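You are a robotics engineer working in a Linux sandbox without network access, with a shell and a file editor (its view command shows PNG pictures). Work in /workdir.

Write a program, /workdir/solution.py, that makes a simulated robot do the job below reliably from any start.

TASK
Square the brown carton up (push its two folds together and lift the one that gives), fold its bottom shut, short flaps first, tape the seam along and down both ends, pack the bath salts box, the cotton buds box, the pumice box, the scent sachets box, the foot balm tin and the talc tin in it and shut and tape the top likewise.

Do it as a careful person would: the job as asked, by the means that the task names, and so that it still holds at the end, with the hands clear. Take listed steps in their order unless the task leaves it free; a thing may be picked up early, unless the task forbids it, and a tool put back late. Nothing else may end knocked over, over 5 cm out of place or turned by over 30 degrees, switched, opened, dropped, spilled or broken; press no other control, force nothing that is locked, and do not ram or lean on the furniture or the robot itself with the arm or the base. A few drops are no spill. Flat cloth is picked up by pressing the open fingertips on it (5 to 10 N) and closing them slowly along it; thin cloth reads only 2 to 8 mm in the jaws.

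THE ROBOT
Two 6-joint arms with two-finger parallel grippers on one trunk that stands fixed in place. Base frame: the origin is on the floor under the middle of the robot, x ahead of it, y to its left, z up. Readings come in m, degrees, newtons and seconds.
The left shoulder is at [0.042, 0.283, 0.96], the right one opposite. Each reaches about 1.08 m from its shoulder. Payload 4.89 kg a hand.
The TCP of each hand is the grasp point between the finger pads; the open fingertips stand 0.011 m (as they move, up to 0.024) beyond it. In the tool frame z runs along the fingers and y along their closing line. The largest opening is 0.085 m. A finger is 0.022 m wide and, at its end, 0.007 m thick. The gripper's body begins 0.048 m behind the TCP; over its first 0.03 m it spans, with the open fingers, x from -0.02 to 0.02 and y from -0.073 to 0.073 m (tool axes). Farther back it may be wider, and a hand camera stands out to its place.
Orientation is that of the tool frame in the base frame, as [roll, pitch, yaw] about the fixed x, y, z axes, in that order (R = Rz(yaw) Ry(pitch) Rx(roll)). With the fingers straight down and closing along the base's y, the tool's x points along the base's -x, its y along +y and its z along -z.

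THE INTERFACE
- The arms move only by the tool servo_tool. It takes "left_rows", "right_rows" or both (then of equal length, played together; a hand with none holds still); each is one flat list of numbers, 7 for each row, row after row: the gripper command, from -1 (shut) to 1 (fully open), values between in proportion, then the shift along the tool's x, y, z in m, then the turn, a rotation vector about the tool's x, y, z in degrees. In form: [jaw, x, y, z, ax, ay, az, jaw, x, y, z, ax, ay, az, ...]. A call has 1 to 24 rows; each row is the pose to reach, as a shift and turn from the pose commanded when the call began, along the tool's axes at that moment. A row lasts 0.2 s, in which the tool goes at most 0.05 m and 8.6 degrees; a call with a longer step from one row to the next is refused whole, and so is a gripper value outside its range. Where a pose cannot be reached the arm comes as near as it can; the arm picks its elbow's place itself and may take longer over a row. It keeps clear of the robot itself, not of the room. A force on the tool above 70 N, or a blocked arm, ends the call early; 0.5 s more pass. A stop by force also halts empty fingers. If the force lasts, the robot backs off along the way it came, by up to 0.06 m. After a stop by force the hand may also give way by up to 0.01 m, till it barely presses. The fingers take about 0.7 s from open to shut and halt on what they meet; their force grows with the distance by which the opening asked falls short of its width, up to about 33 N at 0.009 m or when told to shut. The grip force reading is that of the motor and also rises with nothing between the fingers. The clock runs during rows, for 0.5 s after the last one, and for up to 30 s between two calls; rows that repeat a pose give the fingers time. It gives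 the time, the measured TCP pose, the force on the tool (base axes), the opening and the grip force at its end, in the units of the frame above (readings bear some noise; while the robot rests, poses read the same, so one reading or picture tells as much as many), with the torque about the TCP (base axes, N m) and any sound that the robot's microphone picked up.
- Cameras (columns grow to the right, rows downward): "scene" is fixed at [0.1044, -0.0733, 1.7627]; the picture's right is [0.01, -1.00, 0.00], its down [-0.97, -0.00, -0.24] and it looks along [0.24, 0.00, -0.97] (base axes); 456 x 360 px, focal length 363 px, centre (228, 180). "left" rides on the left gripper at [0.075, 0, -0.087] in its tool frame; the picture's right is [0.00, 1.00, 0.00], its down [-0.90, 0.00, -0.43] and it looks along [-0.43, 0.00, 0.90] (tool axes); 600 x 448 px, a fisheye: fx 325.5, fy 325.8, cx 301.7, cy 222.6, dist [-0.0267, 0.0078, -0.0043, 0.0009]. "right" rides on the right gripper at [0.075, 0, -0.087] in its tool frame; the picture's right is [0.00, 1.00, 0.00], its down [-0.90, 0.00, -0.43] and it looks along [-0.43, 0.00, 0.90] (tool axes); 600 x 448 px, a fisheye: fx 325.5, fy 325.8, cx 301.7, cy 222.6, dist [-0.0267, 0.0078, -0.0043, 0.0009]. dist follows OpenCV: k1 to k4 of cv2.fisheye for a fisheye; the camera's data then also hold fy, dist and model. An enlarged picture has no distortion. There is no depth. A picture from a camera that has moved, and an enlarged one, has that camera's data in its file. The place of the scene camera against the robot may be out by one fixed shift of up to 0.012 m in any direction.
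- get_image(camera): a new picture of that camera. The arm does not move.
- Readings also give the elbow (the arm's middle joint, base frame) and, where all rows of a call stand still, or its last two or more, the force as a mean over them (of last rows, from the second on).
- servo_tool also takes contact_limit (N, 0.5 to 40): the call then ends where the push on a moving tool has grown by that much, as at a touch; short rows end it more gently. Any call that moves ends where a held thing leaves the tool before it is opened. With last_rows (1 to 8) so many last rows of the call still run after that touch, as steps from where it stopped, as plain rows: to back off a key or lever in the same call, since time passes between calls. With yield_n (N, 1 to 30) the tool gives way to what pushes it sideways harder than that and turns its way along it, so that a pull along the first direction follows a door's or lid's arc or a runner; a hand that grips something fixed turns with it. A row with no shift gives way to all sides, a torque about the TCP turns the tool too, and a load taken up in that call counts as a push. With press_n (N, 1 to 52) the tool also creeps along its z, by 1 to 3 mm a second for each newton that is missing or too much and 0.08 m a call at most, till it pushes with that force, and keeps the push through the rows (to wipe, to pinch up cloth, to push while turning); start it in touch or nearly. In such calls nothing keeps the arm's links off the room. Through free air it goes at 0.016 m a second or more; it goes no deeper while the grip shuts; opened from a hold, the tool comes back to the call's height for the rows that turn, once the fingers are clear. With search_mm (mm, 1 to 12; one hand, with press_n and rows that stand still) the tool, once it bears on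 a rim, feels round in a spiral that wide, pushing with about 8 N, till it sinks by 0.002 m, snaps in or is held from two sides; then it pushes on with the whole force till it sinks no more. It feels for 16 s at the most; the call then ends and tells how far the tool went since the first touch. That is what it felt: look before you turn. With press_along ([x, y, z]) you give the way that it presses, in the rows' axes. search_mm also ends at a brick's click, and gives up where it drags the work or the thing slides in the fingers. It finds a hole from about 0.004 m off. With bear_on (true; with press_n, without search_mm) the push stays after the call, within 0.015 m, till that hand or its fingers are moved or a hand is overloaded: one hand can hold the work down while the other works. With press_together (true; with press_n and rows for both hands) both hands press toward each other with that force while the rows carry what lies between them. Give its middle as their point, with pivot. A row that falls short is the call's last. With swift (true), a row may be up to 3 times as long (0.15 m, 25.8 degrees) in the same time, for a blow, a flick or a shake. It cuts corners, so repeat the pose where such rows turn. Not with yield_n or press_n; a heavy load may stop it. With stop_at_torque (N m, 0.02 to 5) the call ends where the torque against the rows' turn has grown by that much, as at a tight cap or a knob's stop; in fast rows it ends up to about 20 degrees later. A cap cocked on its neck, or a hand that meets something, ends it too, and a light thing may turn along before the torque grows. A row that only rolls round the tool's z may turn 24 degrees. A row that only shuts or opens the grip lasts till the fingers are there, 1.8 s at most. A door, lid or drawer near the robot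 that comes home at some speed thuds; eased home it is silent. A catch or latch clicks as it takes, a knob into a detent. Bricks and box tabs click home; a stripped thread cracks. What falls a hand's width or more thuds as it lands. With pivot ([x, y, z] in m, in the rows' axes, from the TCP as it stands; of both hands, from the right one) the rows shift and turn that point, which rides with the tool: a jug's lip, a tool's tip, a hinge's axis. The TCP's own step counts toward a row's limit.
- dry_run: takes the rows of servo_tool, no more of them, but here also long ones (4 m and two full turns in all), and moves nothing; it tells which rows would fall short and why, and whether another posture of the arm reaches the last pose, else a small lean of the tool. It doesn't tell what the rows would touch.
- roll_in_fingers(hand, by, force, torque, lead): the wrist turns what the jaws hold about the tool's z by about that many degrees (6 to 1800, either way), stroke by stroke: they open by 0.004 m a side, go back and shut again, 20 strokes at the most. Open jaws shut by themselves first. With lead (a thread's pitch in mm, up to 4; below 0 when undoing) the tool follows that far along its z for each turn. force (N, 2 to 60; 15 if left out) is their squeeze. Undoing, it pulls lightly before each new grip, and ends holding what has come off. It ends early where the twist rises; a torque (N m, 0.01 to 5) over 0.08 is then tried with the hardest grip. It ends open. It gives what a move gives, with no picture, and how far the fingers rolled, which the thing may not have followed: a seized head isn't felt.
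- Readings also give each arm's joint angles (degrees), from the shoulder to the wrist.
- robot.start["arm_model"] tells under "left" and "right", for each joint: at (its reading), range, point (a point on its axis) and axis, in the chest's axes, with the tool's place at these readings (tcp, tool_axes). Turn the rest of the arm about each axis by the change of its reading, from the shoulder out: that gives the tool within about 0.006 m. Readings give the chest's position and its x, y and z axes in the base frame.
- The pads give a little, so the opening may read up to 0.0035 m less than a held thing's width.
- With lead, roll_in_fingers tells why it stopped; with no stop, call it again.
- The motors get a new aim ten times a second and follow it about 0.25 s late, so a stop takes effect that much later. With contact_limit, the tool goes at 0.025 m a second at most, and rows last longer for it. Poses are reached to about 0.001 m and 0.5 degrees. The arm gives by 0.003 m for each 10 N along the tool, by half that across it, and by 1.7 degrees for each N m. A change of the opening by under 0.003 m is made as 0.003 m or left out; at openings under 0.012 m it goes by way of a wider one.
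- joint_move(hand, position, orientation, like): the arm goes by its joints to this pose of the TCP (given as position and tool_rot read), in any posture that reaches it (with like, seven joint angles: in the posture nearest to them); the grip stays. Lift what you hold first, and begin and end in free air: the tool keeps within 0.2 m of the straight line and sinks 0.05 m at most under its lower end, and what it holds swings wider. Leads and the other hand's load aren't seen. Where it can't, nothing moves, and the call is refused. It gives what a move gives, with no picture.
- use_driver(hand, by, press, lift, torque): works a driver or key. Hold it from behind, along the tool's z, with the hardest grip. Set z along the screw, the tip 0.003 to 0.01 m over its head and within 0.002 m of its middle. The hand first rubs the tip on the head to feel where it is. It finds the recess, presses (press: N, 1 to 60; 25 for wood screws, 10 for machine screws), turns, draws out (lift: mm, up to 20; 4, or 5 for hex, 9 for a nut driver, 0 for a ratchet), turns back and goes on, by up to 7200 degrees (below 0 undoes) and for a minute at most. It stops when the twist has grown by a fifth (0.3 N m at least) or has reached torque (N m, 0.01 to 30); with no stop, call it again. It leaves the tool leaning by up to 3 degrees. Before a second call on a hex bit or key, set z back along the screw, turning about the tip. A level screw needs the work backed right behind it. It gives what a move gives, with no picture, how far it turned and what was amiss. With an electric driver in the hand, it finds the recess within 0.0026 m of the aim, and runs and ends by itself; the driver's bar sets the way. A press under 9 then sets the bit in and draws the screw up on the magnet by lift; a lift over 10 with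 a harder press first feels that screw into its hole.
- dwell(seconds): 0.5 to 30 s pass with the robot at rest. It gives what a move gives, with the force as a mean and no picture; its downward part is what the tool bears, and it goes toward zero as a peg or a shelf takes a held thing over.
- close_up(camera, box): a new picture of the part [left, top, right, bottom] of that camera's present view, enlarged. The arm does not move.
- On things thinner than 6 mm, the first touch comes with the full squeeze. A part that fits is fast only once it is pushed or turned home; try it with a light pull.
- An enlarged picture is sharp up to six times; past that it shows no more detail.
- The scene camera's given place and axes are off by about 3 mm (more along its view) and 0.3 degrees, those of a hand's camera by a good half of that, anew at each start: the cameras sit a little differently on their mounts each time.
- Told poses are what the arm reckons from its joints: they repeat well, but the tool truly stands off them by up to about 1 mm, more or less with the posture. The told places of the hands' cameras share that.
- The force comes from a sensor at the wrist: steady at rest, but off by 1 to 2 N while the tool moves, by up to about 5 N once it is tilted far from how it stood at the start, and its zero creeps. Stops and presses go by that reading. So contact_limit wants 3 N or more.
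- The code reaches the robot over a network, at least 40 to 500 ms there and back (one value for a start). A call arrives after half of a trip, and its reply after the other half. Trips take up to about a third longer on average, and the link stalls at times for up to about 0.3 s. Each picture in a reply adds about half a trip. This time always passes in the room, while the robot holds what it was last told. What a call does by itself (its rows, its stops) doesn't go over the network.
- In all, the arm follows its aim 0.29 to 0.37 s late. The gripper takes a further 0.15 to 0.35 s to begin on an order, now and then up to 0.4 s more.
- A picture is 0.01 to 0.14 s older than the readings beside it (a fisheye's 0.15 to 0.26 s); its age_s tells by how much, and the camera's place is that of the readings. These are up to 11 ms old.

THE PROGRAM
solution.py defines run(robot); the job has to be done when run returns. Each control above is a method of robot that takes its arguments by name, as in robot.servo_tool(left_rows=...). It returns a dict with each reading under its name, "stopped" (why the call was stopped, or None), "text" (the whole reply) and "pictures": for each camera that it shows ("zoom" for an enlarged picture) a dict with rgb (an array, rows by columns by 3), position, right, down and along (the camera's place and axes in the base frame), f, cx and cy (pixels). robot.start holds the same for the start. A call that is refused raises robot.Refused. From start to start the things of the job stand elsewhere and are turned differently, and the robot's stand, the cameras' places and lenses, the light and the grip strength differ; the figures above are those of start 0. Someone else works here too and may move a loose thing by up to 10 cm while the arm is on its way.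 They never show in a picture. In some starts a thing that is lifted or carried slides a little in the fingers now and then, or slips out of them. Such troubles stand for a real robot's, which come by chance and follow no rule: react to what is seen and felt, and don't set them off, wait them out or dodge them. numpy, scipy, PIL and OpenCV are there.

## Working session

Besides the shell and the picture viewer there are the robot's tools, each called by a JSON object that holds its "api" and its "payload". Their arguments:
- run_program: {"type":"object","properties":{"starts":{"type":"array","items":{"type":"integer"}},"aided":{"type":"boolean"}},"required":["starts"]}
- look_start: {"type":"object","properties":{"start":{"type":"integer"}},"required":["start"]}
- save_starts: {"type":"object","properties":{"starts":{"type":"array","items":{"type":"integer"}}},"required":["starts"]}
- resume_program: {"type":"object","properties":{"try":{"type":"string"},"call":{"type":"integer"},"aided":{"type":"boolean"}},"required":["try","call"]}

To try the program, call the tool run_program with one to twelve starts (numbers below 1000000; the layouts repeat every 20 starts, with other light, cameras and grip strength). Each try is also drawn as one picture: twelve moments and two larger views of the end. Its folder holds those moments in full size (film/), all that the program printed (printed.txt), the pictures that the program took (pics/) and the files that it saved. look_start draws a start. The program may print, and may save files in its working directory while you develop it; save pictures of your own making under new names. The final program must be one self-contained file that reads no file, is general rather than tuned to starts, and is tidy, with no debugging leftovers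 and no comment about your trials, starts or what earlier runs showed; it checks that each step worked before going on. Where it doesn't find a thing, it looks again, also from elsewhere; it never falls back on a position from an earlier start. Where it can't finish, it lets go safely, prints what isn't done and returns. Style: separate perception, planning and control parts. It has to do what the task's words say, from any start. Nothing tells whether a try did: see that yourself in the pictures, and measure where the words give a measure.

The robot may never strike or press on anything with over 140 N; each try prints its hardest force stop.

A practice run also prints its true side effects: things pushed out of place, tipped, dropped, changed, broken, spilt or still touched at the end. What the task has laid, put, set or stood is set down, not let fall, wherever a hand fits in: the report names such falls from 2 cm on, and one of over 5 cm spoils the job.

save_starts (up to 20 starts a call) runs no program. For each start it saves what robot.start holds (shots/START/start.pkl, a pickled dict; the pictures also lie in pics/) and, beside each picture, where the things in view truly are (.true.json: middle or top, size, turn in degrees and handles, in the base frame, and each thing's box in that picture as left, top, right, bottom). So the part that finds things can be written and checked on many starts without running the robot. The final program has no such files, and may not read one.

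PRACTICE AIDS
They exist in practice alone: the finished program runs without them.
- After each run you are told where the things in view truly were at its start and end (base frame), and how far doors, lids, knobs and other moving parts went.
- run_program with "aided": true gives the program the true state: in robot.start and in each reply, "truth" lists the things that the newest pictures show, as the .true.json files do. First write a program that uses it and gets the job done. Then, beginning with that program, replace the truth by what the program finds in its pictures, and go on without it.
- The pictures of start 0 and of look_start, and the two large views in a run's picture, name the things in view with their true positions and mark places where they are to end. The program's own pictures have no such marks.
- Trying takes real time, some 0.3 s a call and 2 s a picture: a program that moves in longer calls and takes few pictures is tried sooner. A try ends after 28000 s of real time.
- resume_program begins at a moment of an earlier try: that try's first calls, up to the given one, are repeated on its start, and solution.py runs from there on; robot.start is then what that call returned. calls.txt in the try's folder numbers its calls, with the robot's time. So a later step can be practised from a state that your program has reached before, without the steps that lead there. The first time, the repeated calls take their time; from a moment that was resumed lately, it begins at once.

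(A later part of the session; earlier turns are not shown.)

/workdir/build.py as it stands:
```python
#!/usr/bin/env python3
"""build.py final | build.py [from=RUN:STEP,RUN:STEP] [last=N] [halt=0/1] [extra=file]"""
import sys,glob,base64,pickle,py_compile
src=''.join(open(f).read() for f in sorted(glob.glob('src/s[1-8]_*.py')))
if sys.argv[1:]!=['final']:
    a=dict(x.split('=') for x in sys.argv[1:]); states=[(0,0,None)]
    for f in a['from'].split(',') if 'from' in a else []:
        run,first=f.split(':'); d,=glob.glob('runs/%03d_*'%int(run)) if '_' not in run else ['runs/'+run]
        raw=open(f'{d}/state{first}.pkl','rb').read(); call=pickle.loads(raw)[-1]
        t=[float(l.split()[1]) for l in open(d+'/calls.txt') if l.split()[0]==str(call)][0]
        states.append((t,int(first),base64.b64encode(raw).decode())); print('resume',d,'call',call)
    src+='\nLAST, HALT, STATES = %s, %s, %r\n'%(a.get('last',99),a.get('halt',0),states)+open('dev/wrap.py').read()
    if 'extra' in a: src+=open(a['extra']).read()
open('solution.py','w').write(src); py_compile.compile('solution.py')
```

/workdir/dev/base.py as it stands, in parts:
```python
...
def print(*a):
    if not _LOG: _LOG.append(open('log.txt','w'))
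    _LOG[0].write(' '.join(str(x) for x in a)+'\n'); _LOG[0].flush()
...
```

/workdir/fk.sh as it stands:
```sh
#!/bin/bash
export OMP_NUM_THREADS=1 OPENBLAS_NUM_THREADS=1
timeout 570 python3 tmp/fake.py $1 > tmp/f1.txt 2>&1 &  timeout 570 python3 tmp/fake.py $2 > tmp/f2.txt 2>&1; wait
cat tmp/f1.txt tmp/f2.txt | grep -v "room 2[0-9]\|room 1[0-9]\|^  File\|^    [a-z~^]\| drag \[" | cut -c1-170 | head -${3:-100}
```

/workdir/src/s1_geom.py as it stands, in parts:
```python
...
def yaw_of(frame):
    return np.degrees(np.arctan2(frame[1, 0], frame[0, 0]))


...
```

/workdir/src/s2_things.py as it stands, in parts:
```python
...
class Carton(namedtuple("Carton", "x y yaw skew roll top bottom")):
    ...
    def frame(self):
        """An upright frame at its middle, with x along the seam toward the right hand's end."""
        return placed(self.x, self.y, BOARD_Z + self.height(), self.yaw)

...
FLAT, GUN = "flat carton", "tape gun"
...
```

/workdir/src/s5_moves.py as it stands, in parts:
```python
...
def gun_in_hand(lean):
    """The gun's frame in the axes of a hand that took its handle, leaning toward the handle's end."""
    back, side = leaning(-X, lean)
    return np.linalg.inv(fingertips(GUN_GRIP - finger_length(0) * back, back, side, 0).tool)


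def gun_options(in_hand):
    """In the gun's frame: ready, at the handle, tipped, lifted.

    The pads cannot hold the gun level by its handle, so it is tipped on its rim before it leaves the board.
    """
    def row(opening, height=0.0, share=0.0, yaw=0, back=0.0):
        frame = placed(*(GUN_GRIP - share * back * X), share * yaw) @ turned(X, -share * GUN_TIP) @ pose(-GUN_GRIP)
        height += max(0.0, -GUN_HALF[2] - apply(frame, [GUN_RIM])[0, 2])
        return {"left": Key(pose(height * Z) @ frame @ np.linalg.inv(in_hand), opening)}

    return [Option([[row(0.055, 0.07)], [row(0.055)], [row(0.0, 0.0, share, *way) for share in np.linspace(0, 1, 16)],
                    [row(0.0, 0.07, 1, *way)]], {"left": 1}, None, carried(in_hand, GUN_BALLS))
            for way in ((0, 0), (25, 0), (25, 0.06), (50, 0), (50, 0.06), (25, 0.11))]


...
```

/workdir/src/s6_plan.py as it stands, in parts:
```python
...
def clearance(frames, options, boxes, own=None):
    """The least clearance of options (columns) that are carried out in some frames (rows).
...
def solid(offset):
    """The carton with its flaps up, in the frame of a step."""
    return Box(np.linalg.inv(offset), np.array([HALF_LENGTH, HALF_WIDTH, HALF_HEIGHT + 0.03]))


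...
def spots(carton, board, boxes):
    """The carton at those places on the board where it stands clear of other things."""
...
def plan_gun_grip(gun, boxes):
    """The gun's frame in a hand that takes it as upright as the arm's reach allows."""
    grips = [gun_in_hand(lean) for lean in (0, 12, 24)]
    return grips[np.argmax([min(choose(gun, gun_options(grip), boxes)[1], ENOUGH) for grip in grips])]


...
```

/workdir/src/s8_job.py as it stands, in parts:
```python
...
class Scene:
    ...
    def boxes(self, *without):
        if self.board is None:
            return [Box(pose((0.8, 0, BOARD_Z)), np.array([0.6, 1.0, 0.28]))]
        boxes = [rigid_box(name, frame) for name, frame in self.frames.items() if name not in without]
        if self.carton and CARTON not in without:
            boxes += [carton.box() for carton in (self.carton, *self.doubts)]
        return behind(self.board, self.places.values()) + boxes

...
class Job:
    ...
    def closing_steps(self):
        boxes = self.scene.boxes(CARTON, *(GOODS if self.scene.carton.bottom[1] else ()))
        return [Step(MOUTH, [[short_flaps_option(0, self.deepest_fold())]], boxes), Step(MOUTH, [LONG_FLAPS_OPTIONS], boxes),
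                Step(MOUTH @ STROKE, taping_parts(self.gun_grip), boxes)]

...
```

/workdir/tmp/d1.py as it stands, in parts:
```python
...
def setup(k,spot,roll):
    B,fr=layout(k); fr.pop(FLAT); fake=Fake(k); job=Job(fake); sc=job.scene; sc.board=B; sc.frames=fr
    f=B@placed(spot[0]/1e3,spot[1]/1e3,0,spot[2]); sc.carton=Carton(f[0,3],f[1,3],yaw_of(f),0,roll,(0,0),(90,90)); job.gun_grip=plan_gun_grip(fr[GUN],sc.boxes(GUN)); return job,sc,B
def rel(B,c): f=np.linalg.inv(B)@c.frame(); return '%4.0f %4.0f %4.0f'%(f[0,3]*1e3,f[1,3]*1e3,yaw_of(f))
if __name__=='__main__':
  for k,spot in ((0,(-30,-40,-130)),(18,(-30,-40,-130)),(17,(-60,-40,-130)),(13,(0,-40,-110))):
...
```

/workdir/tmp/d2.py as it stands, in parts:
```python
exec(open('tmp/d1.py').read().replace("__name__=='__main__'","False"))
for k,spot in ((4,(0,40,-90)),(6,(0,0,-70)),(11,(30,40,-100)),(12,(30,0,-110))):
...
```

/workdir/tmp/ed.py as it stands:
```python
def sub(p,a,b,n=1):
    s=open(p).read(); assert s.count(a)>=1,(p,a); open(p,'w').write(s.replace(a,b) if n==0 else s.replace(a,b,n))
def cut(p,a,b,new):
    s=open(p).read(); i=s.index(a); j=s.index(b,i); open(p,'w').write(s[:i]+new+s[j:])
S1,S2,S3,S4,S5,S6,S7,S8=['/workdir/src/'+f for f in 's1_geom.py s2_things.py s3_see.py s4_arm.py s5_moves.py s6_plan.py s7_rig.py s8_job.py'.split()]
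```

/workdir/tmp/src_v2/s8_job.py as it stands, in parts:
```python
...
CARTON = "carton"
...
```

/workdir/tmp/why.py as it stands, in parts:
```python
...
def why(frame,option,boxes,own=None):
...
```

```bash
cd /workdir && cat > tmp/d4.py <<'E'
exec(open('tmp/d1.py').read().replace("__name__=='__main__'","False"))
job,sc,B=setup(7,(-30,-120,-60),-180); sc.carton=sc.carton._replace(bottom=(85,44)); print(sc.frames[GUN][:3,3],yaw_of(sc.frames[GUN]))
for lean in (8,12,14,16,18,20):
  print('gun',lean,[why(sc.frames[GUN],o,sc.boxes(GUN,CARTON)) for o in gun_options(gun_in_hand(lean))])
  job.gun_grip=gun_in_hand(lean); st=job.closing_steps()[2]; P=spots(sc.carton,B,sc.boxes(CARTON)); fr=np.array([p.frame()@st.offset for p in P])
  RR=[clearance(fr,o,st.boxes,solid(st.offset)) for o in st.parts]; R=np.array([r.max(-1) for r in RR]).T
  for i in np.argsort(-R.min(1))[:2]:
    print('  ',rel(B,P[i]),np.int32(R[i]*1e3),why(fr[i],st.parts[1][RR[1][i].argmax()],st.boxes,solid(st.offset)))
E
python3 tmp/d4.py
```

```text
[1.047 0.335 0.777] -47.38712098248455
gun 8 ['l:reach@0 -180, l:j3=5@1 -14', 'l:reach@0 -180, l:j3=5@1 -14', 'l:reach@0 -180, l:j3=5@1 -14', 'l:reach@0 -180, l:j3=5@1 -14', 'l:reach@0 -180, l:j3=5@1 -14', 'l:reach@0 -180, l:j3=5@1 -14']
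    -30 -120  -90 [25 13 25] mutual@4 13
    -30  -80  -90 [25 13 25] mutual@4 13, r:j3=20@0 16
gun 12 ['l:reach@2 -180, l:j3=14@0 4', 'l:reach@2 -180, l:j3=14@0 4', 'l:reach@2 -180, l:j3=14@0 4', 'l:reach@2 -180, l:j3=14@0 4', 'l:reach@2 -180, l:j3=14@0 4', 'l:reach@2 -180, l:j3=14@0 4']
    -30 -120  -90 [21 13 21] mutual@4 13
    -60 -120  -90 [17 13 17] mutual@4 13
gun 14 ['l:reach@2 -180, l:j3=20@0 15', 'l:reach@2 -180, l:j3=20@0 15', 'l:reach@2 -180, l:j3=20@0 15', 'l:reach@2 -180, l:j3=20@0 15', 'l:j3=5@2 -14', 'l:reach@2 -180, l:j3=20@0 15']
    -30 -120  -90 [17 12 17] mutual@4 13
    -60 -120  -90 [13 12 13] mutual@4 13
gun 16 ['l:reach@2 -180', 'l:reach@2 -180', 'l:reach@2 -180', 'l:reach@2 -180, l:j3=9@3 -6', 'l:j3=16@2 8', 'l:reach@3 -180, l:j3=13@2 3']
    -60 -120  -90 [10 12 10] mutual@4 13
    -30 -120  -90 [ 8 12  8] mutual@4 13
gun 18 ['l:reach@2 -180', 'l:reach@2 -180', 'l:reach@3 -180, l:j3=11@2 -2', 'l:j3=13@2 1', 'ok', 'l:reach@3 -180, l:j3=20@2 16']
    -60 -120  -90 [ 7 12  7] mutual@4 13
    -90 -120  -90 [ 3 12  3] mutual@4 13
gun 20 ['l:reach@2 -180', 'l:reach@3 -180, l:j3=2@2 -20', 'l:reach@3 -180, l:j3=18@2 13', 'l:j3=20@2 16', 'ok', 'l:j3=2@5 -20']
    -90 -120  -90 [ 1 12  1] mutual@4 13
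    -60  -80  -80 [14  0 14] mutual@4 -12
```

```bash
cd /workdir && cat > tmp/e.py <<'E'
exec(open('tmp/ed.py').read())
sub(S6,'for lean in (0, 12, 24)]','for lean in (0, 8, 14, 17, 20)]')
sub(S5,'(50, 0.06), (25, 0.11))]','(50, 0.06), (25, 0.11), (50, 0.09), (70, 0.06))]')
E
python3 tmp/e.py; ./fk.sh "7 2 6" "8 10 11 14 15 16" 150; ./build.py
```

```text
start 7
     79    3 carry roll -180 to -30 -120 -60 [[60, 28, 1, 1], [90, 38, 1, -1]] room 4
    369   18 carry roll -360 to -30 -80 -60 [[60, 38, 1, 1], [60, 28, 1, 1]] room 8
7 sim 813 s, 271 calls, cpu 36 s; gun lean 14
start 2
2 sim 767 s, 255 calls, cpu 38 s; gun lean 0
start 6
6 sim 781 s, 263 calls, cpu 35 s; gun lean 0
start 8
8 sim 793 s, 272 calls, cpu 40 s; gun lean 0
start 10
10 sim 750 s, 252 calls, cpu 38 s; gun lean 0
start 11
    356   31 pack cotton buds box ['left'] room 7 lean -24
    405   32 pack pumice box ['right'] room 4 lean 36
11 sim 844 s, 279 calls, cpu 44 s; gun lean 0
start 14
14 sim 759 s, 253 calls, cpu 34 s; gun lean 0
start 15
15 sim 832 s, 277 calls, cpu 42 s; gun lean 0
start 16
16 sim 821 s, 273 calls, cpu 44 s; gun lean 0
```

```bash
cd /workdir && cp -r src tmp/src_v3
```

```text
(no output)
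```

{"api": "run_program", "payload": {"starts": [3,5,2,4,7,0], "aided": true}}

```text
start 3: the program ran to its end; ended at 283 s after 131 calls; force stops 0; side effects: none; picture: runs/043_start3/film.png
truly, at the start (base frame, m): brown carton middle [0.434, 0.177, 0.75], turned 78.0 degrees; bath salts box middle [0.449, -0.197, 0.766], turned 78.0 degrees; brown carton inside top [0.478, 0.168, 0.826], turned 78.0 degrees; cotton buds box middle [0.56, -0.063, 0.764], turned -90.0 degrees; pumice box middle [0.364, -0.115, 0.762], turned 131.0 degrees; scent sachets box middle [0.447, -0.004, 0.763], turned 41.0 degrees; foot balm tin middle [0.356, -0.213, 0.763], turned 165.0 degrees; talc tin middle [0.34, -0.031, 0.767], turned -25.0 degrees; brown carton back bottom flap middle [0.552, 0.305, 0.759], turned to 0.0 degrees (shut 90.0, open 0.0); brown carton back wall middle [0.465, 0.324, 0.759], turned to 178.0 degrees (shut 90.0, open 0.0); brown carton front bottom flap middle [0.521, 0.158, 0.75], turned to 0.0 degrees (shut 90.0, open 0.0); brown carton left bottom flap middle [0.51, 0.125, 0.756], turned to 0.0 degrees (shut 90.0, open 0.0); packing board middle [0.455, 0.195, 0.744], turned -90.0 degrees; carton leaflet middle [0.751, -0.001, 0.873], turned -88.0 degrees; red tape gun middle [0.457, 0.522, 0.777], turned -2.0 degrees; brown carton back top flap middle [0.379, 0.342, 0.759], turned to 0.0 degrees (shut 90.0, open 0.0)
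truly, at the end (base frame, m): brown carton middle [0.414, 0.152, 0.75], turned 78.0 degrees; bath salts box middle [0.449, -0.197, 0.766], turned 78.0 degrees; brown carton inside top [0.458, 0.143, 0.826], turned 78.0 degrees; cotton buds box middle [0.56, -0.063, 0.764], turned -90.0 degrees; pumice box middle [0.364, -0.115, 0.762], turned 131.0 degrees; scent sachets box middle [0.447, -0.005, 0.763], turned 42.0 degrees; foot balm tin middle [0.356, -0.213, 0.763], turned 165.0 degrees; talc tin middle [0.34, -0.031, 0.767], turned -25.0 degrees; red tape gun middle [0.457, 0.522, 0.777], turned -2.0 degrees; brown carton back wall middle [0.445, 0.299, 0.759], turned to 178.0 degrees (shut 90.0, open 0.0); brown carton back bottom flap middle [0.532, 0.281, 0.759], turned to 0.0 degrees (shut 90.0, open 0.0); brown carton back top flap middle [0.358, 0.317, 0.759], turned to 0.0 degrees (shut 90.0, open 0.0)
truly, parts that move: brown carton back bottom flap turns from 90 (shut) to 0 (open) degrees: 0 at the start, 0 to 0 on the way, 0 at the end; brown carton back wall turns from 90 (shut) to 0 (open) degrees: 178 at the start, 178 to 178 on the way, 178 at the end; brown carton front bottom flap turns from 90 (shut) to 0 (open) degrees: 0 at the start, 0 to 0 on the way, 0 at the end; brown carton left bottom flap turns from 90 (shut) to 0 (open) degrees: 0 at the start, 0 to 0 on the way, 0 at the end; brown carton back top flap turns from 90 (shut) to 0 (open) degrees: 0 at the start, 0 to 0 on the way, 0 at the end; brown carton left top flap turns from 90 (shut) to 0 (open) degrees: 0 at the start, 0 to 0 on the way, 0 at the end; brown carton left wall turns from 90 (shut) to 0 (open) degrees: 2 at the start, 2 to 2 on the way, 2 at the end; brown carton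 front top flap turns from 90 (shut) to 0 (open) degrees: 0 at the start, 0 to 0 on the way, 0 at the end
Stopped: the arms have no room. Not done: square the carton up; turn its bottom up; fold the bottom's short flaps; fold the bottom's long flaps; tape the bottom; turn the carton upright; pack the goods; fold the top's short flaps; fold the top's long flaps; tape the top.
Not packed: bath salts box, cotton buds box, pumice box, scent sachets box, foot balm tin, talc tin.

start 5: the program ran to its end; ended at 545 s after 226 calls; force stops 0; side effects: none; picture: runs/043_start5/film.png
truly, at the start (base frame, m): brown carton middle [0.444, 0.254, 0.75], turned -90.0 degrees; bath salts box middle [0.525, -0.189, 0.766], turned -170.0 degrees; brown carton inside top [0.4, 0.255, 0.826], turned -90.0 degrees; cotton buds box middle [0.557, -0.069, 0.764], turned -90.0 degrees; pumice box middle [0.43, -0.219, 0.762], turned 6.0 degrees; scent sachets box middle [0.437, -0.064, 0.763], turned 82.0 degrees; foot balm tin middle [0.399, -0.153, 0.763], turned 80.0 degrees; talc tin middle [0.367, -0.079, 0.767], turned -113.0 degrees; red tape gun middle [0.458, 0.516, 0.777], turned -2.0 degrees; brown carton left top flap middle [0.53, 0.289, 0.756], turned to 0.0 degrees (shut 90.0, open 0.0); brown carton front top flap middle [0.533, 0.254, 0.75], turned to 0.0 degrees (shut 90.0, open 0.0); brown carton right top flap middle [0.528, 0.069, 0.752], turned to -0.0 degrees (shut 90.0, open 0.0); carton leaflet middle [0.771, 0.047, 0.873], turned -97.0 degrees; brown carton left wall middle [0.445, 0.29, 0.756], turned to 2.0 degrees (shut 90.0, open 0.0); brown carton right wall middle [0.443, 0.069, 0.752], turned to 2.0 degrees (shut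 90.0, open 0.0); brown carton back top flap middle [0.532, 0.104, 0.759], turned to 0.0 degrees (shut 90.0, open 0.0)
truly, at the end (base frame, m): brown carton middle [0.393, 0.19, 0.874], turned -120.0 degrees; bath salts box middle [0.525, -0.189, 0.766], turned -170.0 degrees; brown carton inside top [0.46, 0.151, 0.919], turned -120.0 degrees; cotton buds box middle [0.557, -0.069, 0.764], turned -90.0 degrees; pumice box middle [0.431, -0.219, 0.762], turned 6.0 degrees; scent sachets box middle [0.437, -0.063, 0.763], turned 82.0 degrees; foot balm tin middle [0.399, -0.153, 0.763], turned 80.0 degrees; talc tin middle [0.367, -0.079, 0.767], turned -113.0 degrees; brown carton left bottom flap middle [0.497, 0.215, 0.921], turned to 90.0 degrees (shut 90.0, open 0.0); brown carton front bottom flap middle [0.426, 0.171, 0.925], turned to 90.2 degrees (shut 90.0, open 0.0); brown carton back bottom flap middle [0.493, 0.132, 0.925], turned to 90.3 degrees (shut 90.0, open 0.0); brown carton right bottom flap middle [0.422, 0.088, 0.921], turned to 90.0 degrees (shut 90.0, open 0.0); brown carton back wall middle [0.526, 0.112, 0.874], turned to 90.0 degrees (shut 90.0, open 0.0); red tape gun middle [0.463, 0.511, 0.777], turned -3.0 degrees
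truly, parts that move: brown carton left top flap turns from 90 (shut) to 0 (open) degrees: 0 at the start, 0 to 0 on the way, 0 at the end; brown carton front top flap turns from 90 (shut) to 0 (open) degrees: 0 at the start, -0.9 to 1.2 on the way, -0.9 at the end; brown carton right top flap turns from 90 (shut) to 0 (open) degrees: -0 at the start, -0 to -0 on the way, -0 at the end; brown carton left wall turns from 90 (shut) to 0 (open) degrees: 2 at the start, 2 to 126.8 on the way, 90 at the end; brown carton right wall turns from 90 (shut) to 0 (open) degrees: 2 at the start, 2 to 126.8 on the way, 90 at the end; brown carton back top flap turns from 90 (shut) to 0 (open) degrees: 0 at the start, -0.1 to 2.1 on the way, 2 at the end; brown carton right bottom flap turns from 90 (shut) to 0 (open) degrees: -0 at the start, -0 to 139.7 on the way, 90 at the end; brown carton back bottom flap turns from 90 (shut) to 0 (open) degrees: 0 at the start, 0 to 90.3 on the way, 90.3 at the end
Stopped: the gun has slid too far in the fingers. Not done: tape the bottom; turn the carton upright; pack the goods; fold the top's short flaps; fold the top's long flaps; tape the top.
Not packed: bath salts box, cotton buds box, pumice box, scent sachets box, foot balm tin, talc tin.

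start 2: the program ran to its end; ended at 1410 s after 620 calls; force stops 0; side effects: none; picture: runs/043_start2/film.png
truly, at the start (base frame, m): bath salts box middle [0.484, -0.267, 0.766], turned -39.0 degrees; brown carton inside top [0.679, 0.183, 0.826], turned -135.0 degrees; cotton buds box middle [0.564, -0.158, 0.764], turned -135.0 degrees; pumice box middle [0.414, -0.166, 0.762], turned -135.0 degrees; scent sachets box middle [0.49, -0.09, 0.763], turned -135.0 degrees; foot balm tin middle [0.328, -0.047, 0.763], turned 80.0 degrees; talc tin middle [0.381, 0.025, 0.767], turned 13.0 degrees; carton leaflet middle [0.769, -0.246, 0.873], turned -142.0 degrees; brown carton front bottom flap middle [0.648, 0.215, 0.75], turned to 0.0 degrees (shut 90.0, open 0.0); brown carton left bottom flap middle [0.675, 0.237, 0.756], turned to 0.0 degrees (shut 90.0, open 0.0); brown carton back bottom flap middle [0.542, 0.109, 0.759], turned to 0.0 degrees (shut 90.0, open 0.0); brown carton right bottom flap middle [0.52, 0.081, 0.752], turned to -0.0 degrees (shut 90.0, open 0.0); brown carton left wall middle [0.736, 0.177, 0.756], turned to 2.0 degrees (shut 90.0, open 0.0); brown carton back wall middle [0.605, 0.046, 0.759], turned to 178.0 degrees (shut 90.0, open 0.0); packing board middle [0.672, 0.099, 0.744], turned -135.0 degrees; brown carton right wall middle [0.58, 0.021, 0.752], turned to 2.0 degrees (shut 90.0, open 0.0)
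truly, at the end (base frame, m): brown carton middle [0.693, 0.077, 0.8], turned -132.0 degrees; bath salts box middle [0.681, 0.179, 0.773], turned 48.0 degrees; pumice box middle [0.683, 0.181, 0.805], turned -131.0 degrees; talc tin middle [0.635, 0.126, 0.8], turned -38.0 degrees; brown carton back top flap middle [0.598, 0.156, 0.874], turned to 52.6 degrees (shut 90.0, open 0.0); brown carton left top flap middle [0.684, 0.181, 0.848], turned to 88.5 degrees (shut 90.0, open 0.0)
truly, parts that move: brown carton front bottom flap turns from 90 (shut) to 0 (open) degrees: 0 at the start, 0 to 90.3 on the way, 90 at the end; brown carton left bottom flap turns from 90 (shut) to 0 (open) degrees: 0 at the start, 0 to 138.4 on the way, 89.7 at the end; brown carton back bottom flap turns from 90 (shut) to 0 (open) degrees: 0 at the start, 0 to 90.3 on the way, 90 at the end; brown carton right bottom flap turns from 90 (shut) to 0 (open) degrees: -0 at the start, -0 to 140.7 on the way, 89.7 at the end; brown carton left wall turns from 90 (shut) to 0 (open) degrees: 2 at the start, 2 to 127.6 on the way, 88.1 at the end; brown carton back wall turns from 90 (shut) to 0 (open) degrees: 178 at the start, 52.4 to 178 on the way, 91.9 at the end; brown carton right wall turns from 90 (shut) to 0 (open) degrees: 2 at the start, 2 to 89.6 on the way, 88.1 at the end; brown carton right top flap turns from 90 (shut) to 0 (open) degrees: -0 at the start, -0 to 108.4 on the way, 88.5 at the end
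Stopped: the gun has slid too far in the fingers. Not done: tape the top.
Not packed: nothing.

start 4: the program ran to its end; ended at 323 s after 134 calls; force stops 0; side effects: none; picture: runs/043_start4/film.png
truly, at the start (base frame, m): brown carton middle [0.545, 0.26, 0.75], turned -90.0 degrees; bath salts box middle [0.421, -0.182, 0.766], turned -122.0 degrees; brown carton inside top [0.5, 0.26, 0.826], turned -90.0 degrees; cotton buds box middle [0.66, -0.063, 0.764], turned -90.0 degrees; pumice box middle [0.752, -0.21, 0.759], turned 4.0 degrees; scent sachets box middle [0.575, -0.073, 0.763], turned -54.0 degrees; foot balm tin middle [0.536, -0.159, 0.763], turned 0.0 degrees; talc tin middle [0.421, -0.085, 0.767], turned -34.0 degrees; red tape gun middle [0.557, 0.522, 0.777], turned -2.0 degrees; brown carton left top flap middle [0.63, 0.295, 0.756], turned to 0.0 degrees (shut 90.0, open 0.0); brown carton left wall middle [0.545, 0.295, 0.756], turned to 2.0 degrees (shut 90.0, open 0.0); brown carton front top flap middle [0.634, 0.26, 0.75], turned to 0.0 degrees (shut 90.0, open 0.0); brown carton left bottom flap middle [0.46, 0.295, 0.756], turned to 0.0 degrees (shut 90.0, open 0.0); brown carton right wall middle [0.545, 0.075, 0.752], turned to 2.0 degrees (shut 90.0, open 0.0); brown carton right top flap middle [0.63, 0.075, 0.752], turned to -0.0 degrees (shut 90.0, open 0.0); brown carton right bottom flap middle [0.46, 0.075, 0.752], turned to -0.0 degrees (shut 90.0, open 0.0)
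truly, at the end (base frame, m): brown carton middle [0.442, 0.161, 0.874], turned -129.0 degrees; bath salts box middle [0.421, -0.182, 0.766], turned -122.0 degrees; brown carton inside top [0.502, 0.112, 0.919], turned -129.0 degrees; cotton buds box middle [0.66, -0.063, 0.764], turned -90.0 degrees; pumice box middle [0.752, -0.21, 0.759], turned 3.0 degrees; scent sachets box middle [0.575, -0.073, 0.763], turned -54.0 degrees; foot balm tin middle [0.536, -0.159, 0.763], turned 0.0 degrees; talc tin middle [0.421, -0.085, 0.767], turned -34.0 degrees; brown carton front bottom flap middle [0.462, 0.145, 0.954], turned to 41.1 degrees (shut 90.0, open 0.0); brown carton left bottom flap middle [0.547, 0.168, 0.923], turned to 87.7 degrees (shut 90.0, open 0.0); brown carton left wall middle [0.572, 0.197, 0.874], turned to 88.4 degrees (shut 90.0, open 0.0); brown carton back bottom flap middle [0.538, 0.077, 0.953], turned to 43.2 degrees (shut 90.0, open 0.0); brown carton right bottom flap middle [0.454, 0.053, 0.923], turned to 87.8 degrees (shut 90.0, open 0.0); brown carton left top flap middle [0.572, 0.197, 0.79], turned to 0.0 degrees (shut 90.0, open 0.0)
truly, parts that move: brown carton left top flap turns from 90 (shut) to 0 (open) degrees: 0 at the start, 0 to 0 on the way, 0 at the end; brown carton left wall turns from 90 (shut) to 0 (open) degrees: 2 at the start, 2 to 127.2 on the way, 88.4 at the end; brown carton front top flap turns from 90 (shut) to 0 (open) degrees: 0 at the start, 0 to 0.4 on the way, 0 at the end; brown carton left bottom flap turns from 90 (shut) to 0 (open) degrees: 0 at the start, 0 to 137.2 on the way, 87.7 at the end; brown carton right wall turns from 90 (shut) to 0 (open) degrees: 2 at the start, 2 to 127.2 on the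 way, 88.4 at the end; brown carton right top flap turns from 90 (shut) to 0 (open) degrees: -0 at the start, -0 to -0 on the way, -0 at the end; brown carton right bottom flap turns from 90 (shut) to 0 (open) degrees: -0 at the start, -0 to 142.2 on the way, 87.8 at the end; brown carton front bottom flap turns from 90 (shut) to 0 (open) degrees: 0 at the start, 0 to 84.3 on the way, 41.1 at the end
Stopped: the tape gun is not to be seen. Not done: tape the bottom; turn the carton upright; pack the goods; fold the top's short flaps; fold the top's long flaps; tape the top.
Not packed: bath salts box, cotton buds box, pumice box, scent sachets box, foot balm tin, talc tin.

start 7: the program ran to its end; ended at 644 s after 251 calls; force stops 0; side effects: none; picture: runs/043_start7/film.png
truly, at the start (base frame, m): bath salts box middle [0.609, -0.262, 0.766], turned -36.0 degrees; brown carton inside top [0.821, 0.183, 0.826], turned -135.0 degrees; cotton buds box middle [0.721, -0.166, 0.764], turned -162.0 degrees; pumice box middle [0.555, -0.166, 0.762], turned -135.0 degrees; scent sachets box middle [0.62, -0.104, 0.763], turned 43.0 degrees; foot balm tin middle [0.452, -0.105, 0.763], turned -150.0 degrees; talc tin middle [0.514, -0.025, 0.767], turned -125.0 degrees; carton leaflet middle [0.898, -0.279, 0.873], turned -136.0 degrees; brown carton right top flap middle [0.781, -0.039, 0.752], turned to -0.0 degrees (shut 90.0, open 0.0); brown carton back top flap middle [0.809, -0.017, 0.759], turned to 0.0 degrees (shut 90.0, open 0.0); brown carton right wall middle [0.721, 0.021, 0.752], turned to 2.0 degrees (shut 90.0, open 0.0); brown carton back wall middle [0.746, 0.046, 0.759], turned to 178.0 degrees (shut 90.0, open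 0.0); brown carton left bottom flap middle [0.817, 0.237, 0.756], turned to 0.0 degrees (shut 90.0, open 0.0); brown carton front bottom flap middle [0.789, 0.215, 0.75], turned to 0.0 degrees (shut 90.0, open 0.0); brown carton right bottom flap middle [0.661, 0.081, 0.752], turned to -0.0 degrees (shut 90.0, open 0.0); brown carton back bottom flap middle [0.683, 0.109, 0.759], turned to 0.0 degrees (shut 90.0, open 0.0)
truly, at the end (base frame, m): brown carton middle [0.659, 0.122, 0.874], turned -135.0 degrees; bath salts box middle [0.61, -0.262, 0.766], turned -36.0 degrees; brown carton inside top [0.714, 0.069, 0.919], turned -135.0 degrees; cotton buds box middle [0.721, -0.166, 0.764], turned -162.0 degrees; pumice box middle [0.555, -0.166, 0.762], turned -135.0 degrees; scent sachets box middle [0.62, -0.104, 0.763], turned 43.0 degrees; foot balm tin middle [0.452, -0.105, 0.763], turned -150.0 degrees; talc tin middle [0.514, -0.025, 0.767], turned -125.0 degrees; brown carton front bottom flap middle [0.681, 0.101, 0.948], turned to 53.1 degrees (shut 90.0, open 0.0)
truly, parts that move: brown carton right top flap turns from 90 (shut) to 0 (open) degrees: -0 at the start, -0 to -0 on the way, -0 at the end; brown carton back top flap turns from 90 (shut) to 0 (open) degrees: 0 at the start, 0 to 6.4 on the way, 1.6 at the end; brown carton right wall turns from 90 (shut) to 0 (open) degrees: 2 at the start, 2 to 90.4 on the way, 87.5 at the end; brown carton back wall turns from 90 (shut) to 0 (open) degrees: 178 at the start, 53 to 178 on the way, 92.5 at the end; brown carton left bottom flap turns from 90 (shut) to 0 (open) degrees: 0 at the start, 0 to 142.6 on the way, 88.7 at the end; brown carton front bottom flap turns from 90 (shut) to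 0 (open) degrees: 0 at the start, 0 to 90.3 on the way, 53.1 at the end; brown carton right bottom flap turns from 90 (shut) to 0 (open) degrees: -0 at the start, -0 to 136.8 on the way, 88.5 at the end; brown carton back bottom flap turns from 90 (shut) to 0 (open) degrees: 0 at the start, 0 to 82 on the way, 43.3 at the end
Stopped: the roller catches. Not done: tape the bottom; turn the carton upright; pack the goods; fold the top's short flaps; fold the top's long flaps; tape the top.
Not packed: bath salts box, cotton buds box, pumice box, scent sachets box, foot balm tin, talc tin.

start 0: the program ran to its end; ended at 679 s after 237 calls; force stops 0; side effects: none; picture: runs/043_start0/film.png
truly, at the start (base frame, m): brown carton middle [0.395, 0.16, 0.75], turned -90.0 degrees; bath salts box middle [0.402, -0.156, 0.766], turned 8.0 degrees; brown carton inside top [0.35, 0.16, 0.826], turned -90.0 degrees; cotton buds box middle [0.517, -0.175, 0.764], turned -55.0 degrees; pumice box middle [0.257, -0.283, 0.762], turned -91.0 degrees; scent sachets box middle [0.416, -0.312, 0.763], turned -7.0 degrees; foot balm tin middle [0.334, -0.293, 0.763], turned -70.0 degrees; talc tin middle [0.291, -0.203, 0.767], turned 19.0 degrees; brown carton left top flap middle [0.48, 0.195, 0.756], turned to 0.0 degrees (shut 90.0, open 0.0); brown carton front top flap middle [0.484, 0.16, 0.75], turned to 0.0 degrees (shut 90.0, open 0.0); carton leaflet middle [0.724, -0.064, 0.873], turned -88.0 degrees; brown carton back top flap middle [0.484, 0.01, 0.759], turned to 0.0 degrees (shut 90.0, open 0.0); brown carton left wall middle [0.395, 0.195, 0.756], turned to 2.0 degrees (shut 90.0, open 0.0); packing board middle [0.405, 0.095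, 0.744], turned -90.0 degrees; brown carton right top flap middle [0.48, -0.025, 0.752], turned to -0.0 degrees (shut 90.0, open 0.0); red tape gun middle [0.406, 0.422, 0.777], turned -2.0 degrees
truly, at the end (base frame, m): brown carton middle [0.371, 0.14, 0.874], turned -120.0 degrees; bath salts box middle [0.402, -0.156, 0.766], turned 8.0 degrees; brown carton inside top [0.438, 0.102, 0.919], turned -120.0 degrees; cotton buds box middle [0.517, -0.175, 0.764], turned -55.0 degrees; pumice box middle [0.257, -0.283, 0.762], turned -91.0 degrees; scent sachets box middle [0.416, -0.312, 0.763], turned -7.0 degrees; foot balm tin middle [0.334, -0.293, 0.763], turned -70.0 degrees; talc tin middle [0.291, -0.203, 0.767], turned 19.0 degrees; brown carton left bottom flap middle [0.473, 0.165, 0.921], turned to 90.0 degrees (shut 90.0, open 0.0); brown carton front bottom flap middle [0.405, 0.121, 0.925], turned to 90.3 degrees (shut 90.0, open 0.0); red tape gun middle [0.413, 0.415, 0.777], turned -4.0 degrees; brown carton back bottom flap middle [0.47, 0.08, 0.925], turned to 90.3 degrees (shut 90.0, open 0.0)
truly, parts that move: brown carton left top flap turns from 90 (shut) to 0 (open) degrees: 0 at the start, 0 to 0 on the way, 0 at the end; brown carton front top flap turns from 90 (shut) to 0 (open) degrees: 0 at the start, 0 to 1.6 on the way, 0 at the end; brown carton back top flap turns from 90 (shut) to 0 (open) degrees: 0 at the start, 0 to 1 on the way, 1 at the end; brown carton left wall turns from 90 (shut) to 0 (open) degrees: 2 at the start, 2 to 127.6 on the way, 88.4 at the end; brown carton right top flap turns from 90 (shut) to 0 (open) degrees: -0 at the start, -0 to -0 on the way, -0 at the end; brown carton left bottom flap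 turns from 90 (shut) to 0 (open) degrees: 0 at the start, 0 to 140.4 on the way, 90 at the end; brown carton right wall turns from 90 (shut) to 0 (open) degrees: 2 at the start, 2 to 127.6 on the way, 88.4 at the end; brown carton front bottom flap turns from 90 (shut) to 0 (open) degrees: 0 at the start, -0.4 to 90.3 on the way, 90.3 at the end
Stopped: the gun has slid too far in the fingers. Not done: tape the bottom; turn the carton upright; pack the goods; fold the top's short flaps; fold the top's long flaps; tape the top.
Not packed: bath salts box, cotton buds box, pumice box, scent sachets box, foot balm tin, talc tin.
```

```bash
cd /workdir; ls runs | tail -12; cat lg.sh; cat build.py; wc -l src/*.py
```

```text
039_start2
040_start2
041_start16
041_start2
042_start3
042_start5
043_start0
043_start2
043_start3
043_start4
043_start5
043_start7
#!/bin/bash
# lg.sh RUN(or last) [grep -v pattern]
d=$( [ "$1" = last ] && ls -d runs/* | tail -1 || ls -d runs/$1* ); 
sed -e 's/the commanded pose.*//; s/ (0\.[0-9]s)//; s/tape\/lay_strip\///; s/the force on the tool changed by as much as was asked/TOUCH/; s/  */ /g; s/\[ /[/g' $d/log.txt | grep -v "route ok\|${2:-@@@}" | cut -c1-${3:-190}
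#!/usr/bin/env python3
"""build.py final | build.py [from=RUN:STEP,RUN:STEP] [last=N] [halt=0/1] [extra=file]"""
import sys,glob,base64,pickle,py_compile
src=''.join(open(f).read() for f in sorted(glob.glob('src/s[1-8]_*.py')))
if sys.argv[1:]!=['final']:
    a=dict(x.split('=') for x in sys.argv[1:]); states=[(0,0,None)]
    for f in a['from'].split(',') if 'from' in a else []:
        run,first=f.split(':'); d,=glob.glob('runs/%03d_*'%int(run)) if '_' not in run else ['runs/'+run]
        raw=open(f'{d}/state{first}.pkl','rb').read(); call=pickle.loads(raw)[-1]
        t=[float(l.split()[1]) for l in open(d+'/calls.txt') if l.split()[0]==str(call)][0]
        states.append((t,int(first),base64.b64encode(raw).decode())); print('resume',d,'call',call)
    src+='\nLAST, HALT, STATES = %s, %s, %r\n'%(a.get('last',99),a.get('halt',0),states)+open('dev/wrap.py').read()
    if 'extra' in a: src+=open(a['extra']).read()
open('solution.py','w').write(src); py_compile.compile('solution.py')
    95 src/s1_geom.py
   124 src/s2_things.py
   277 src/s3_see.py
   158 src/s4_arm.py
   318 src/s5_moves.py
   263 src/s6_plan.py
   174 src/s7_rig.py
   573 src/s8_job.py
  1982 total
```

```bash
cd /workdir; for k in 5 0 2 4 7 3; do echo "== $k"; grep -E "SETBACK|STEP|handle_gauge|tape_seen|REVIEW" runs/043_start$k/log.txt | cut -c1-220; done
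```

```text
== 5
0 0 === STEP 0
10 17 === STEP 1
14 27 REVIEW moved by [ -5.5 -12.9] pumice box [ 426.9 -232. ] 4.6 err [ -3.1 -13. ] -1.4
35 85 === STEP 2
50 121 === STEP 3
63 151 === STEP 4
79 190 === STEP 5
106 246 handle_gauge [0. 0. 0.] true du -0.1 dw 0.9 (0.0s)
116 272 handle_gauge [ 3.   0.  -3.3] true du 0.4 dw 0.3 (0.0s)
147 344 handle_gauge [-16.6   0.   20.4] true du 0.1 dw 1.2 (0.0s)
147 344 SETBACK <run_path>.Setback: the gun has slid too far in the fingers ['tape', 'lay_strip', 'gun_as_held']
169 394 handle_gauge [0. 0. 0.] true du -0.6 dw -1.5 (0.0s)
180 423 handle_gauge [-27.   0.  30.] true du -0.5 dw -7.8 (0.0s)
180 423 SETBACK <run_path>.Setback: the gun has slid too far in the fingers ['tape', 'lay_strip', 'gun_as_held']
203 481 handle_gauge [0. 0. 0.] true du 0.1 dw -0.5 (0.0s)
214 510 handle_gauge [-16.3   0.   20.4] true du -0.6 dw 0.6 (0.0s)
214 510 SETBACK <run_path>.Setback: the gun has slid too far in the fingers ['tape', 'lay_strip', 'gun_as_held']
216 514 === STEP 6
== 0
0 0 === STEP 0
11 25 === STEP 1
38 113 === STEP 2
53 156 === STEP 3
65 190 === STEP 4
84 243 === STEP 5
116 327 handle_gauge [0. 0. 0.] true du 2.4 dw -1.3 (0.0s)
126 358 handle_gauge [ 19.8   0.  -21.6] true du 5.1 dw 5.8 (0.0s)
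126 358 SETBACK <run_path>.Setback: the gun has slid too far in the fingers ['tape', 'lay_strip', 'gun_as_held']
149 423 handle_gauge [0. 0. 0.] true du 2.9 dw -0.5 (0.0s)
160 456 handle_gauge [-19.1   0.   27.1] true du 5.6 dw -3.9 (0.0s)
160 456 SETBACK <run_path>.Setback: the gun has slid too far in the fingers ['tape', 'lay_strip', 'gun_as_held']
184 524 handle_gauge [0. 0. 0.] true du 2.7 dw -1.4 (0.0s)
195 557 handle_gauge [-5.2  0.   8.4] true du 4.6 dw -5.4 (0.0s)
227 645 handle_gauge [-11.5   0.   17.4] true du 5.2 dw -0.3 (0.0s)
227 645 SETBACK <run_path>.Setback: the gun has slid too far in the fingers ['tape', 'lay_strip', 'gun_as_held']
229 652 === STEP 6
== 2
0 0 === STEP 0
9 12 === STEP 1
32 74 === STEP 2
49 108 === STEP 3
61 136 === STEP 4
80 186 === STEP 5
91 210 handle_gauge [0. 0. 0.] true du 0.9 dw 0.2 (0.0s)
101 233 handle_gauge [  9.2   0.  -10.9] true du 3.2 dw -20.5 (0.0s)
134 308 handle_gauge [-15.6   0.   20.1] true du 2.8 dw -17.7 (0.0s)
134 308 SETBACK <run_path>.Setback: the gun has slid too far in the fingers ['tape', 'lay_strip', 'gun_as_held']
159 367 handle_gauge [0. 0. 0.] true du 2.6 dw -0.3 (0.0s)
169 388 handle_gauge [1.1 0.  4.9] true du 8.8 dw -12.9 (0.0s)
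195 450 handle_gauge [-25.    0.   37.9] true du 8.6 dw -10.7 (0.0s)
195 450 SETBACK <run_path>.Setback: the gun has slid too far in the fingers ['tape', 'lay_strip', 'gun_as_held']
220 513 handle_gauge [0. 0. 0.] true du 2.0 dw -0.9 (0.0s)
230 534 handle_gauge [ 1.5  0.  -1.5] true du 2.3 dw -5.2 (0.0s)
261 603 handle_gauge [11.1  0.  -0.4] true du 1.7 dw -0.0 (0.0s)
287 669 tape_seen [1.0, 1.0, 1.0] (0.0s)
287 669 === STEP 6
318 732 === STEP 7
336 770 === STEP 8
344 789 SETBACK <run_path>.Setback: stopped in row 7 (left hand): the held thing left the tool; the commanded pose is now the measured one ['pack_one', 'approach', 'travel', 'follow', 'follow', 'play', 'play']
373 850 === STEP 9
391 887 === STEP 10
411 936 === STEP 11
429 974 === STEP 12
447 1012 === STEP 13
460 1041 === STEP 14
480 1097 === STEP 15
491 1118 handle_gauge [0. 0. 0.] true du 2.8 dw -0.8 (0.0s)
501 1139 handle_gauge [  9.8   0.  -11.9] true du 2.5 dw -8.2 (0.0s)
540 1223 handle_gauge [-5.   0.  19.4] true du 3.4 dw -11.8 (0.0s)
540 1223 SETBACK <run_path>.Setback: the gun has slid too far in the fingers ['tape', 'lay_strip', 'gun_as_held']
565 1280 handle_gauge [0. 0. 0.] true du 2.8 dw -1.2 (0.0s)
575 1301 handle_gauge [ 24.5   0.  -30.1] true du 3.4 dw -7.4 (0.0s)
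575 1301 SETBACK <run_path>.Setback: the gun has slid too far in the fingers ['tape', 'lay_strip', 'gun_as_held']
600 1360 handle_gauge [0. 0. 0.] true du 2.7 dw 0.9 (0.0s)
610 1381 handle_gauge [ 17.9   0.  -22. ] true du 2.9 dw -4.2 (0.0s)
610 1381 SETBACK <run_path>.Setback: the gun has slid too far in the fingers ['tape', 'lay_strip', 'gun_as_held']
612 1386 === STEP 16
== 4
0 0 === STEP 0
11 18 === STEP 1
36 84 === STEP 2
52 124 === STEP 3
63 146 === STEP 4
82 200 === STEP 5
92 220 handle_gauge [0. 0. 0.] true du 4.1 dw -0.5 (0.0s)
95 229 SETBACK <run_path>.Setback: stopped in row 9 (left hand): the held thing left the tool; the commanded pose is now the measured one ['tape', 'lay_strip', 'approach', 'travel', 'follow', 'follow', 'play', 'play']
111 267 SETBACK <run_path>.Setback: the tape gun is not to be seen ['empty_hands', 'locate']
130 308 SETBACK <run_path>.Setback: the tape gun is not to be seen ['tape', 'locate']
131 311 === STEP 6
== 7
0 0 === STEP 0
14 27 === STEP 1
54 148 === STEP 2
71 194 === STEP 3
85 230 === STEP 4
104 280 === STEP 5
131 341 handle_gauge [0. 0. 0.] true du 1.4 dw 0.1 (0.0s)
141 365 handle_gauge [ 2.1  0.  -1.1] true du 1.9 dw 12.7 (0.0s)
152 390 SETBACK <run_path>.Setback: the roller catches ['tape', 'lay_strip', 'press', 'go']
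177 458 handle_gauge [0. 0. 0.] true du 1.2 dw -0.5 (0.0s)
181 474 SETBACK <run_path>.Setback: stopped in row 19 (left hand): the arm was blocked (arm near the other arm); the commanded pose is now the measured one ['tape', 'lay_strip', 'approach', 'travel', 'follow', 'follow', 
220 562 handle_gauge [0. 0. 0.] true du 1.9 dw -0.5 (0.0s)
230 586 handle_gauge [-0.5  0.  -0.2] true du 2.1 dw -0.9 (0.0s)
239 608 SETBACK <run_path>.Setback: the roller catches ['tape', 'lay_strip', 'press', 'go']
241 613 === STEP 6
== 3
0 0 === STEP 0
14 25 === STEP 1
49 102 SETBACK <run_path>.Setback: the arms have no room ['square', 'pick_option']
88 186 SETBACK <run_path>.Setback: the arms have no room ['square', 'pick_option']
127 271 SETBACK <run_path>.Setback: the arms have no room ['square', 'pick_option']
129 277 === STEP 2
```

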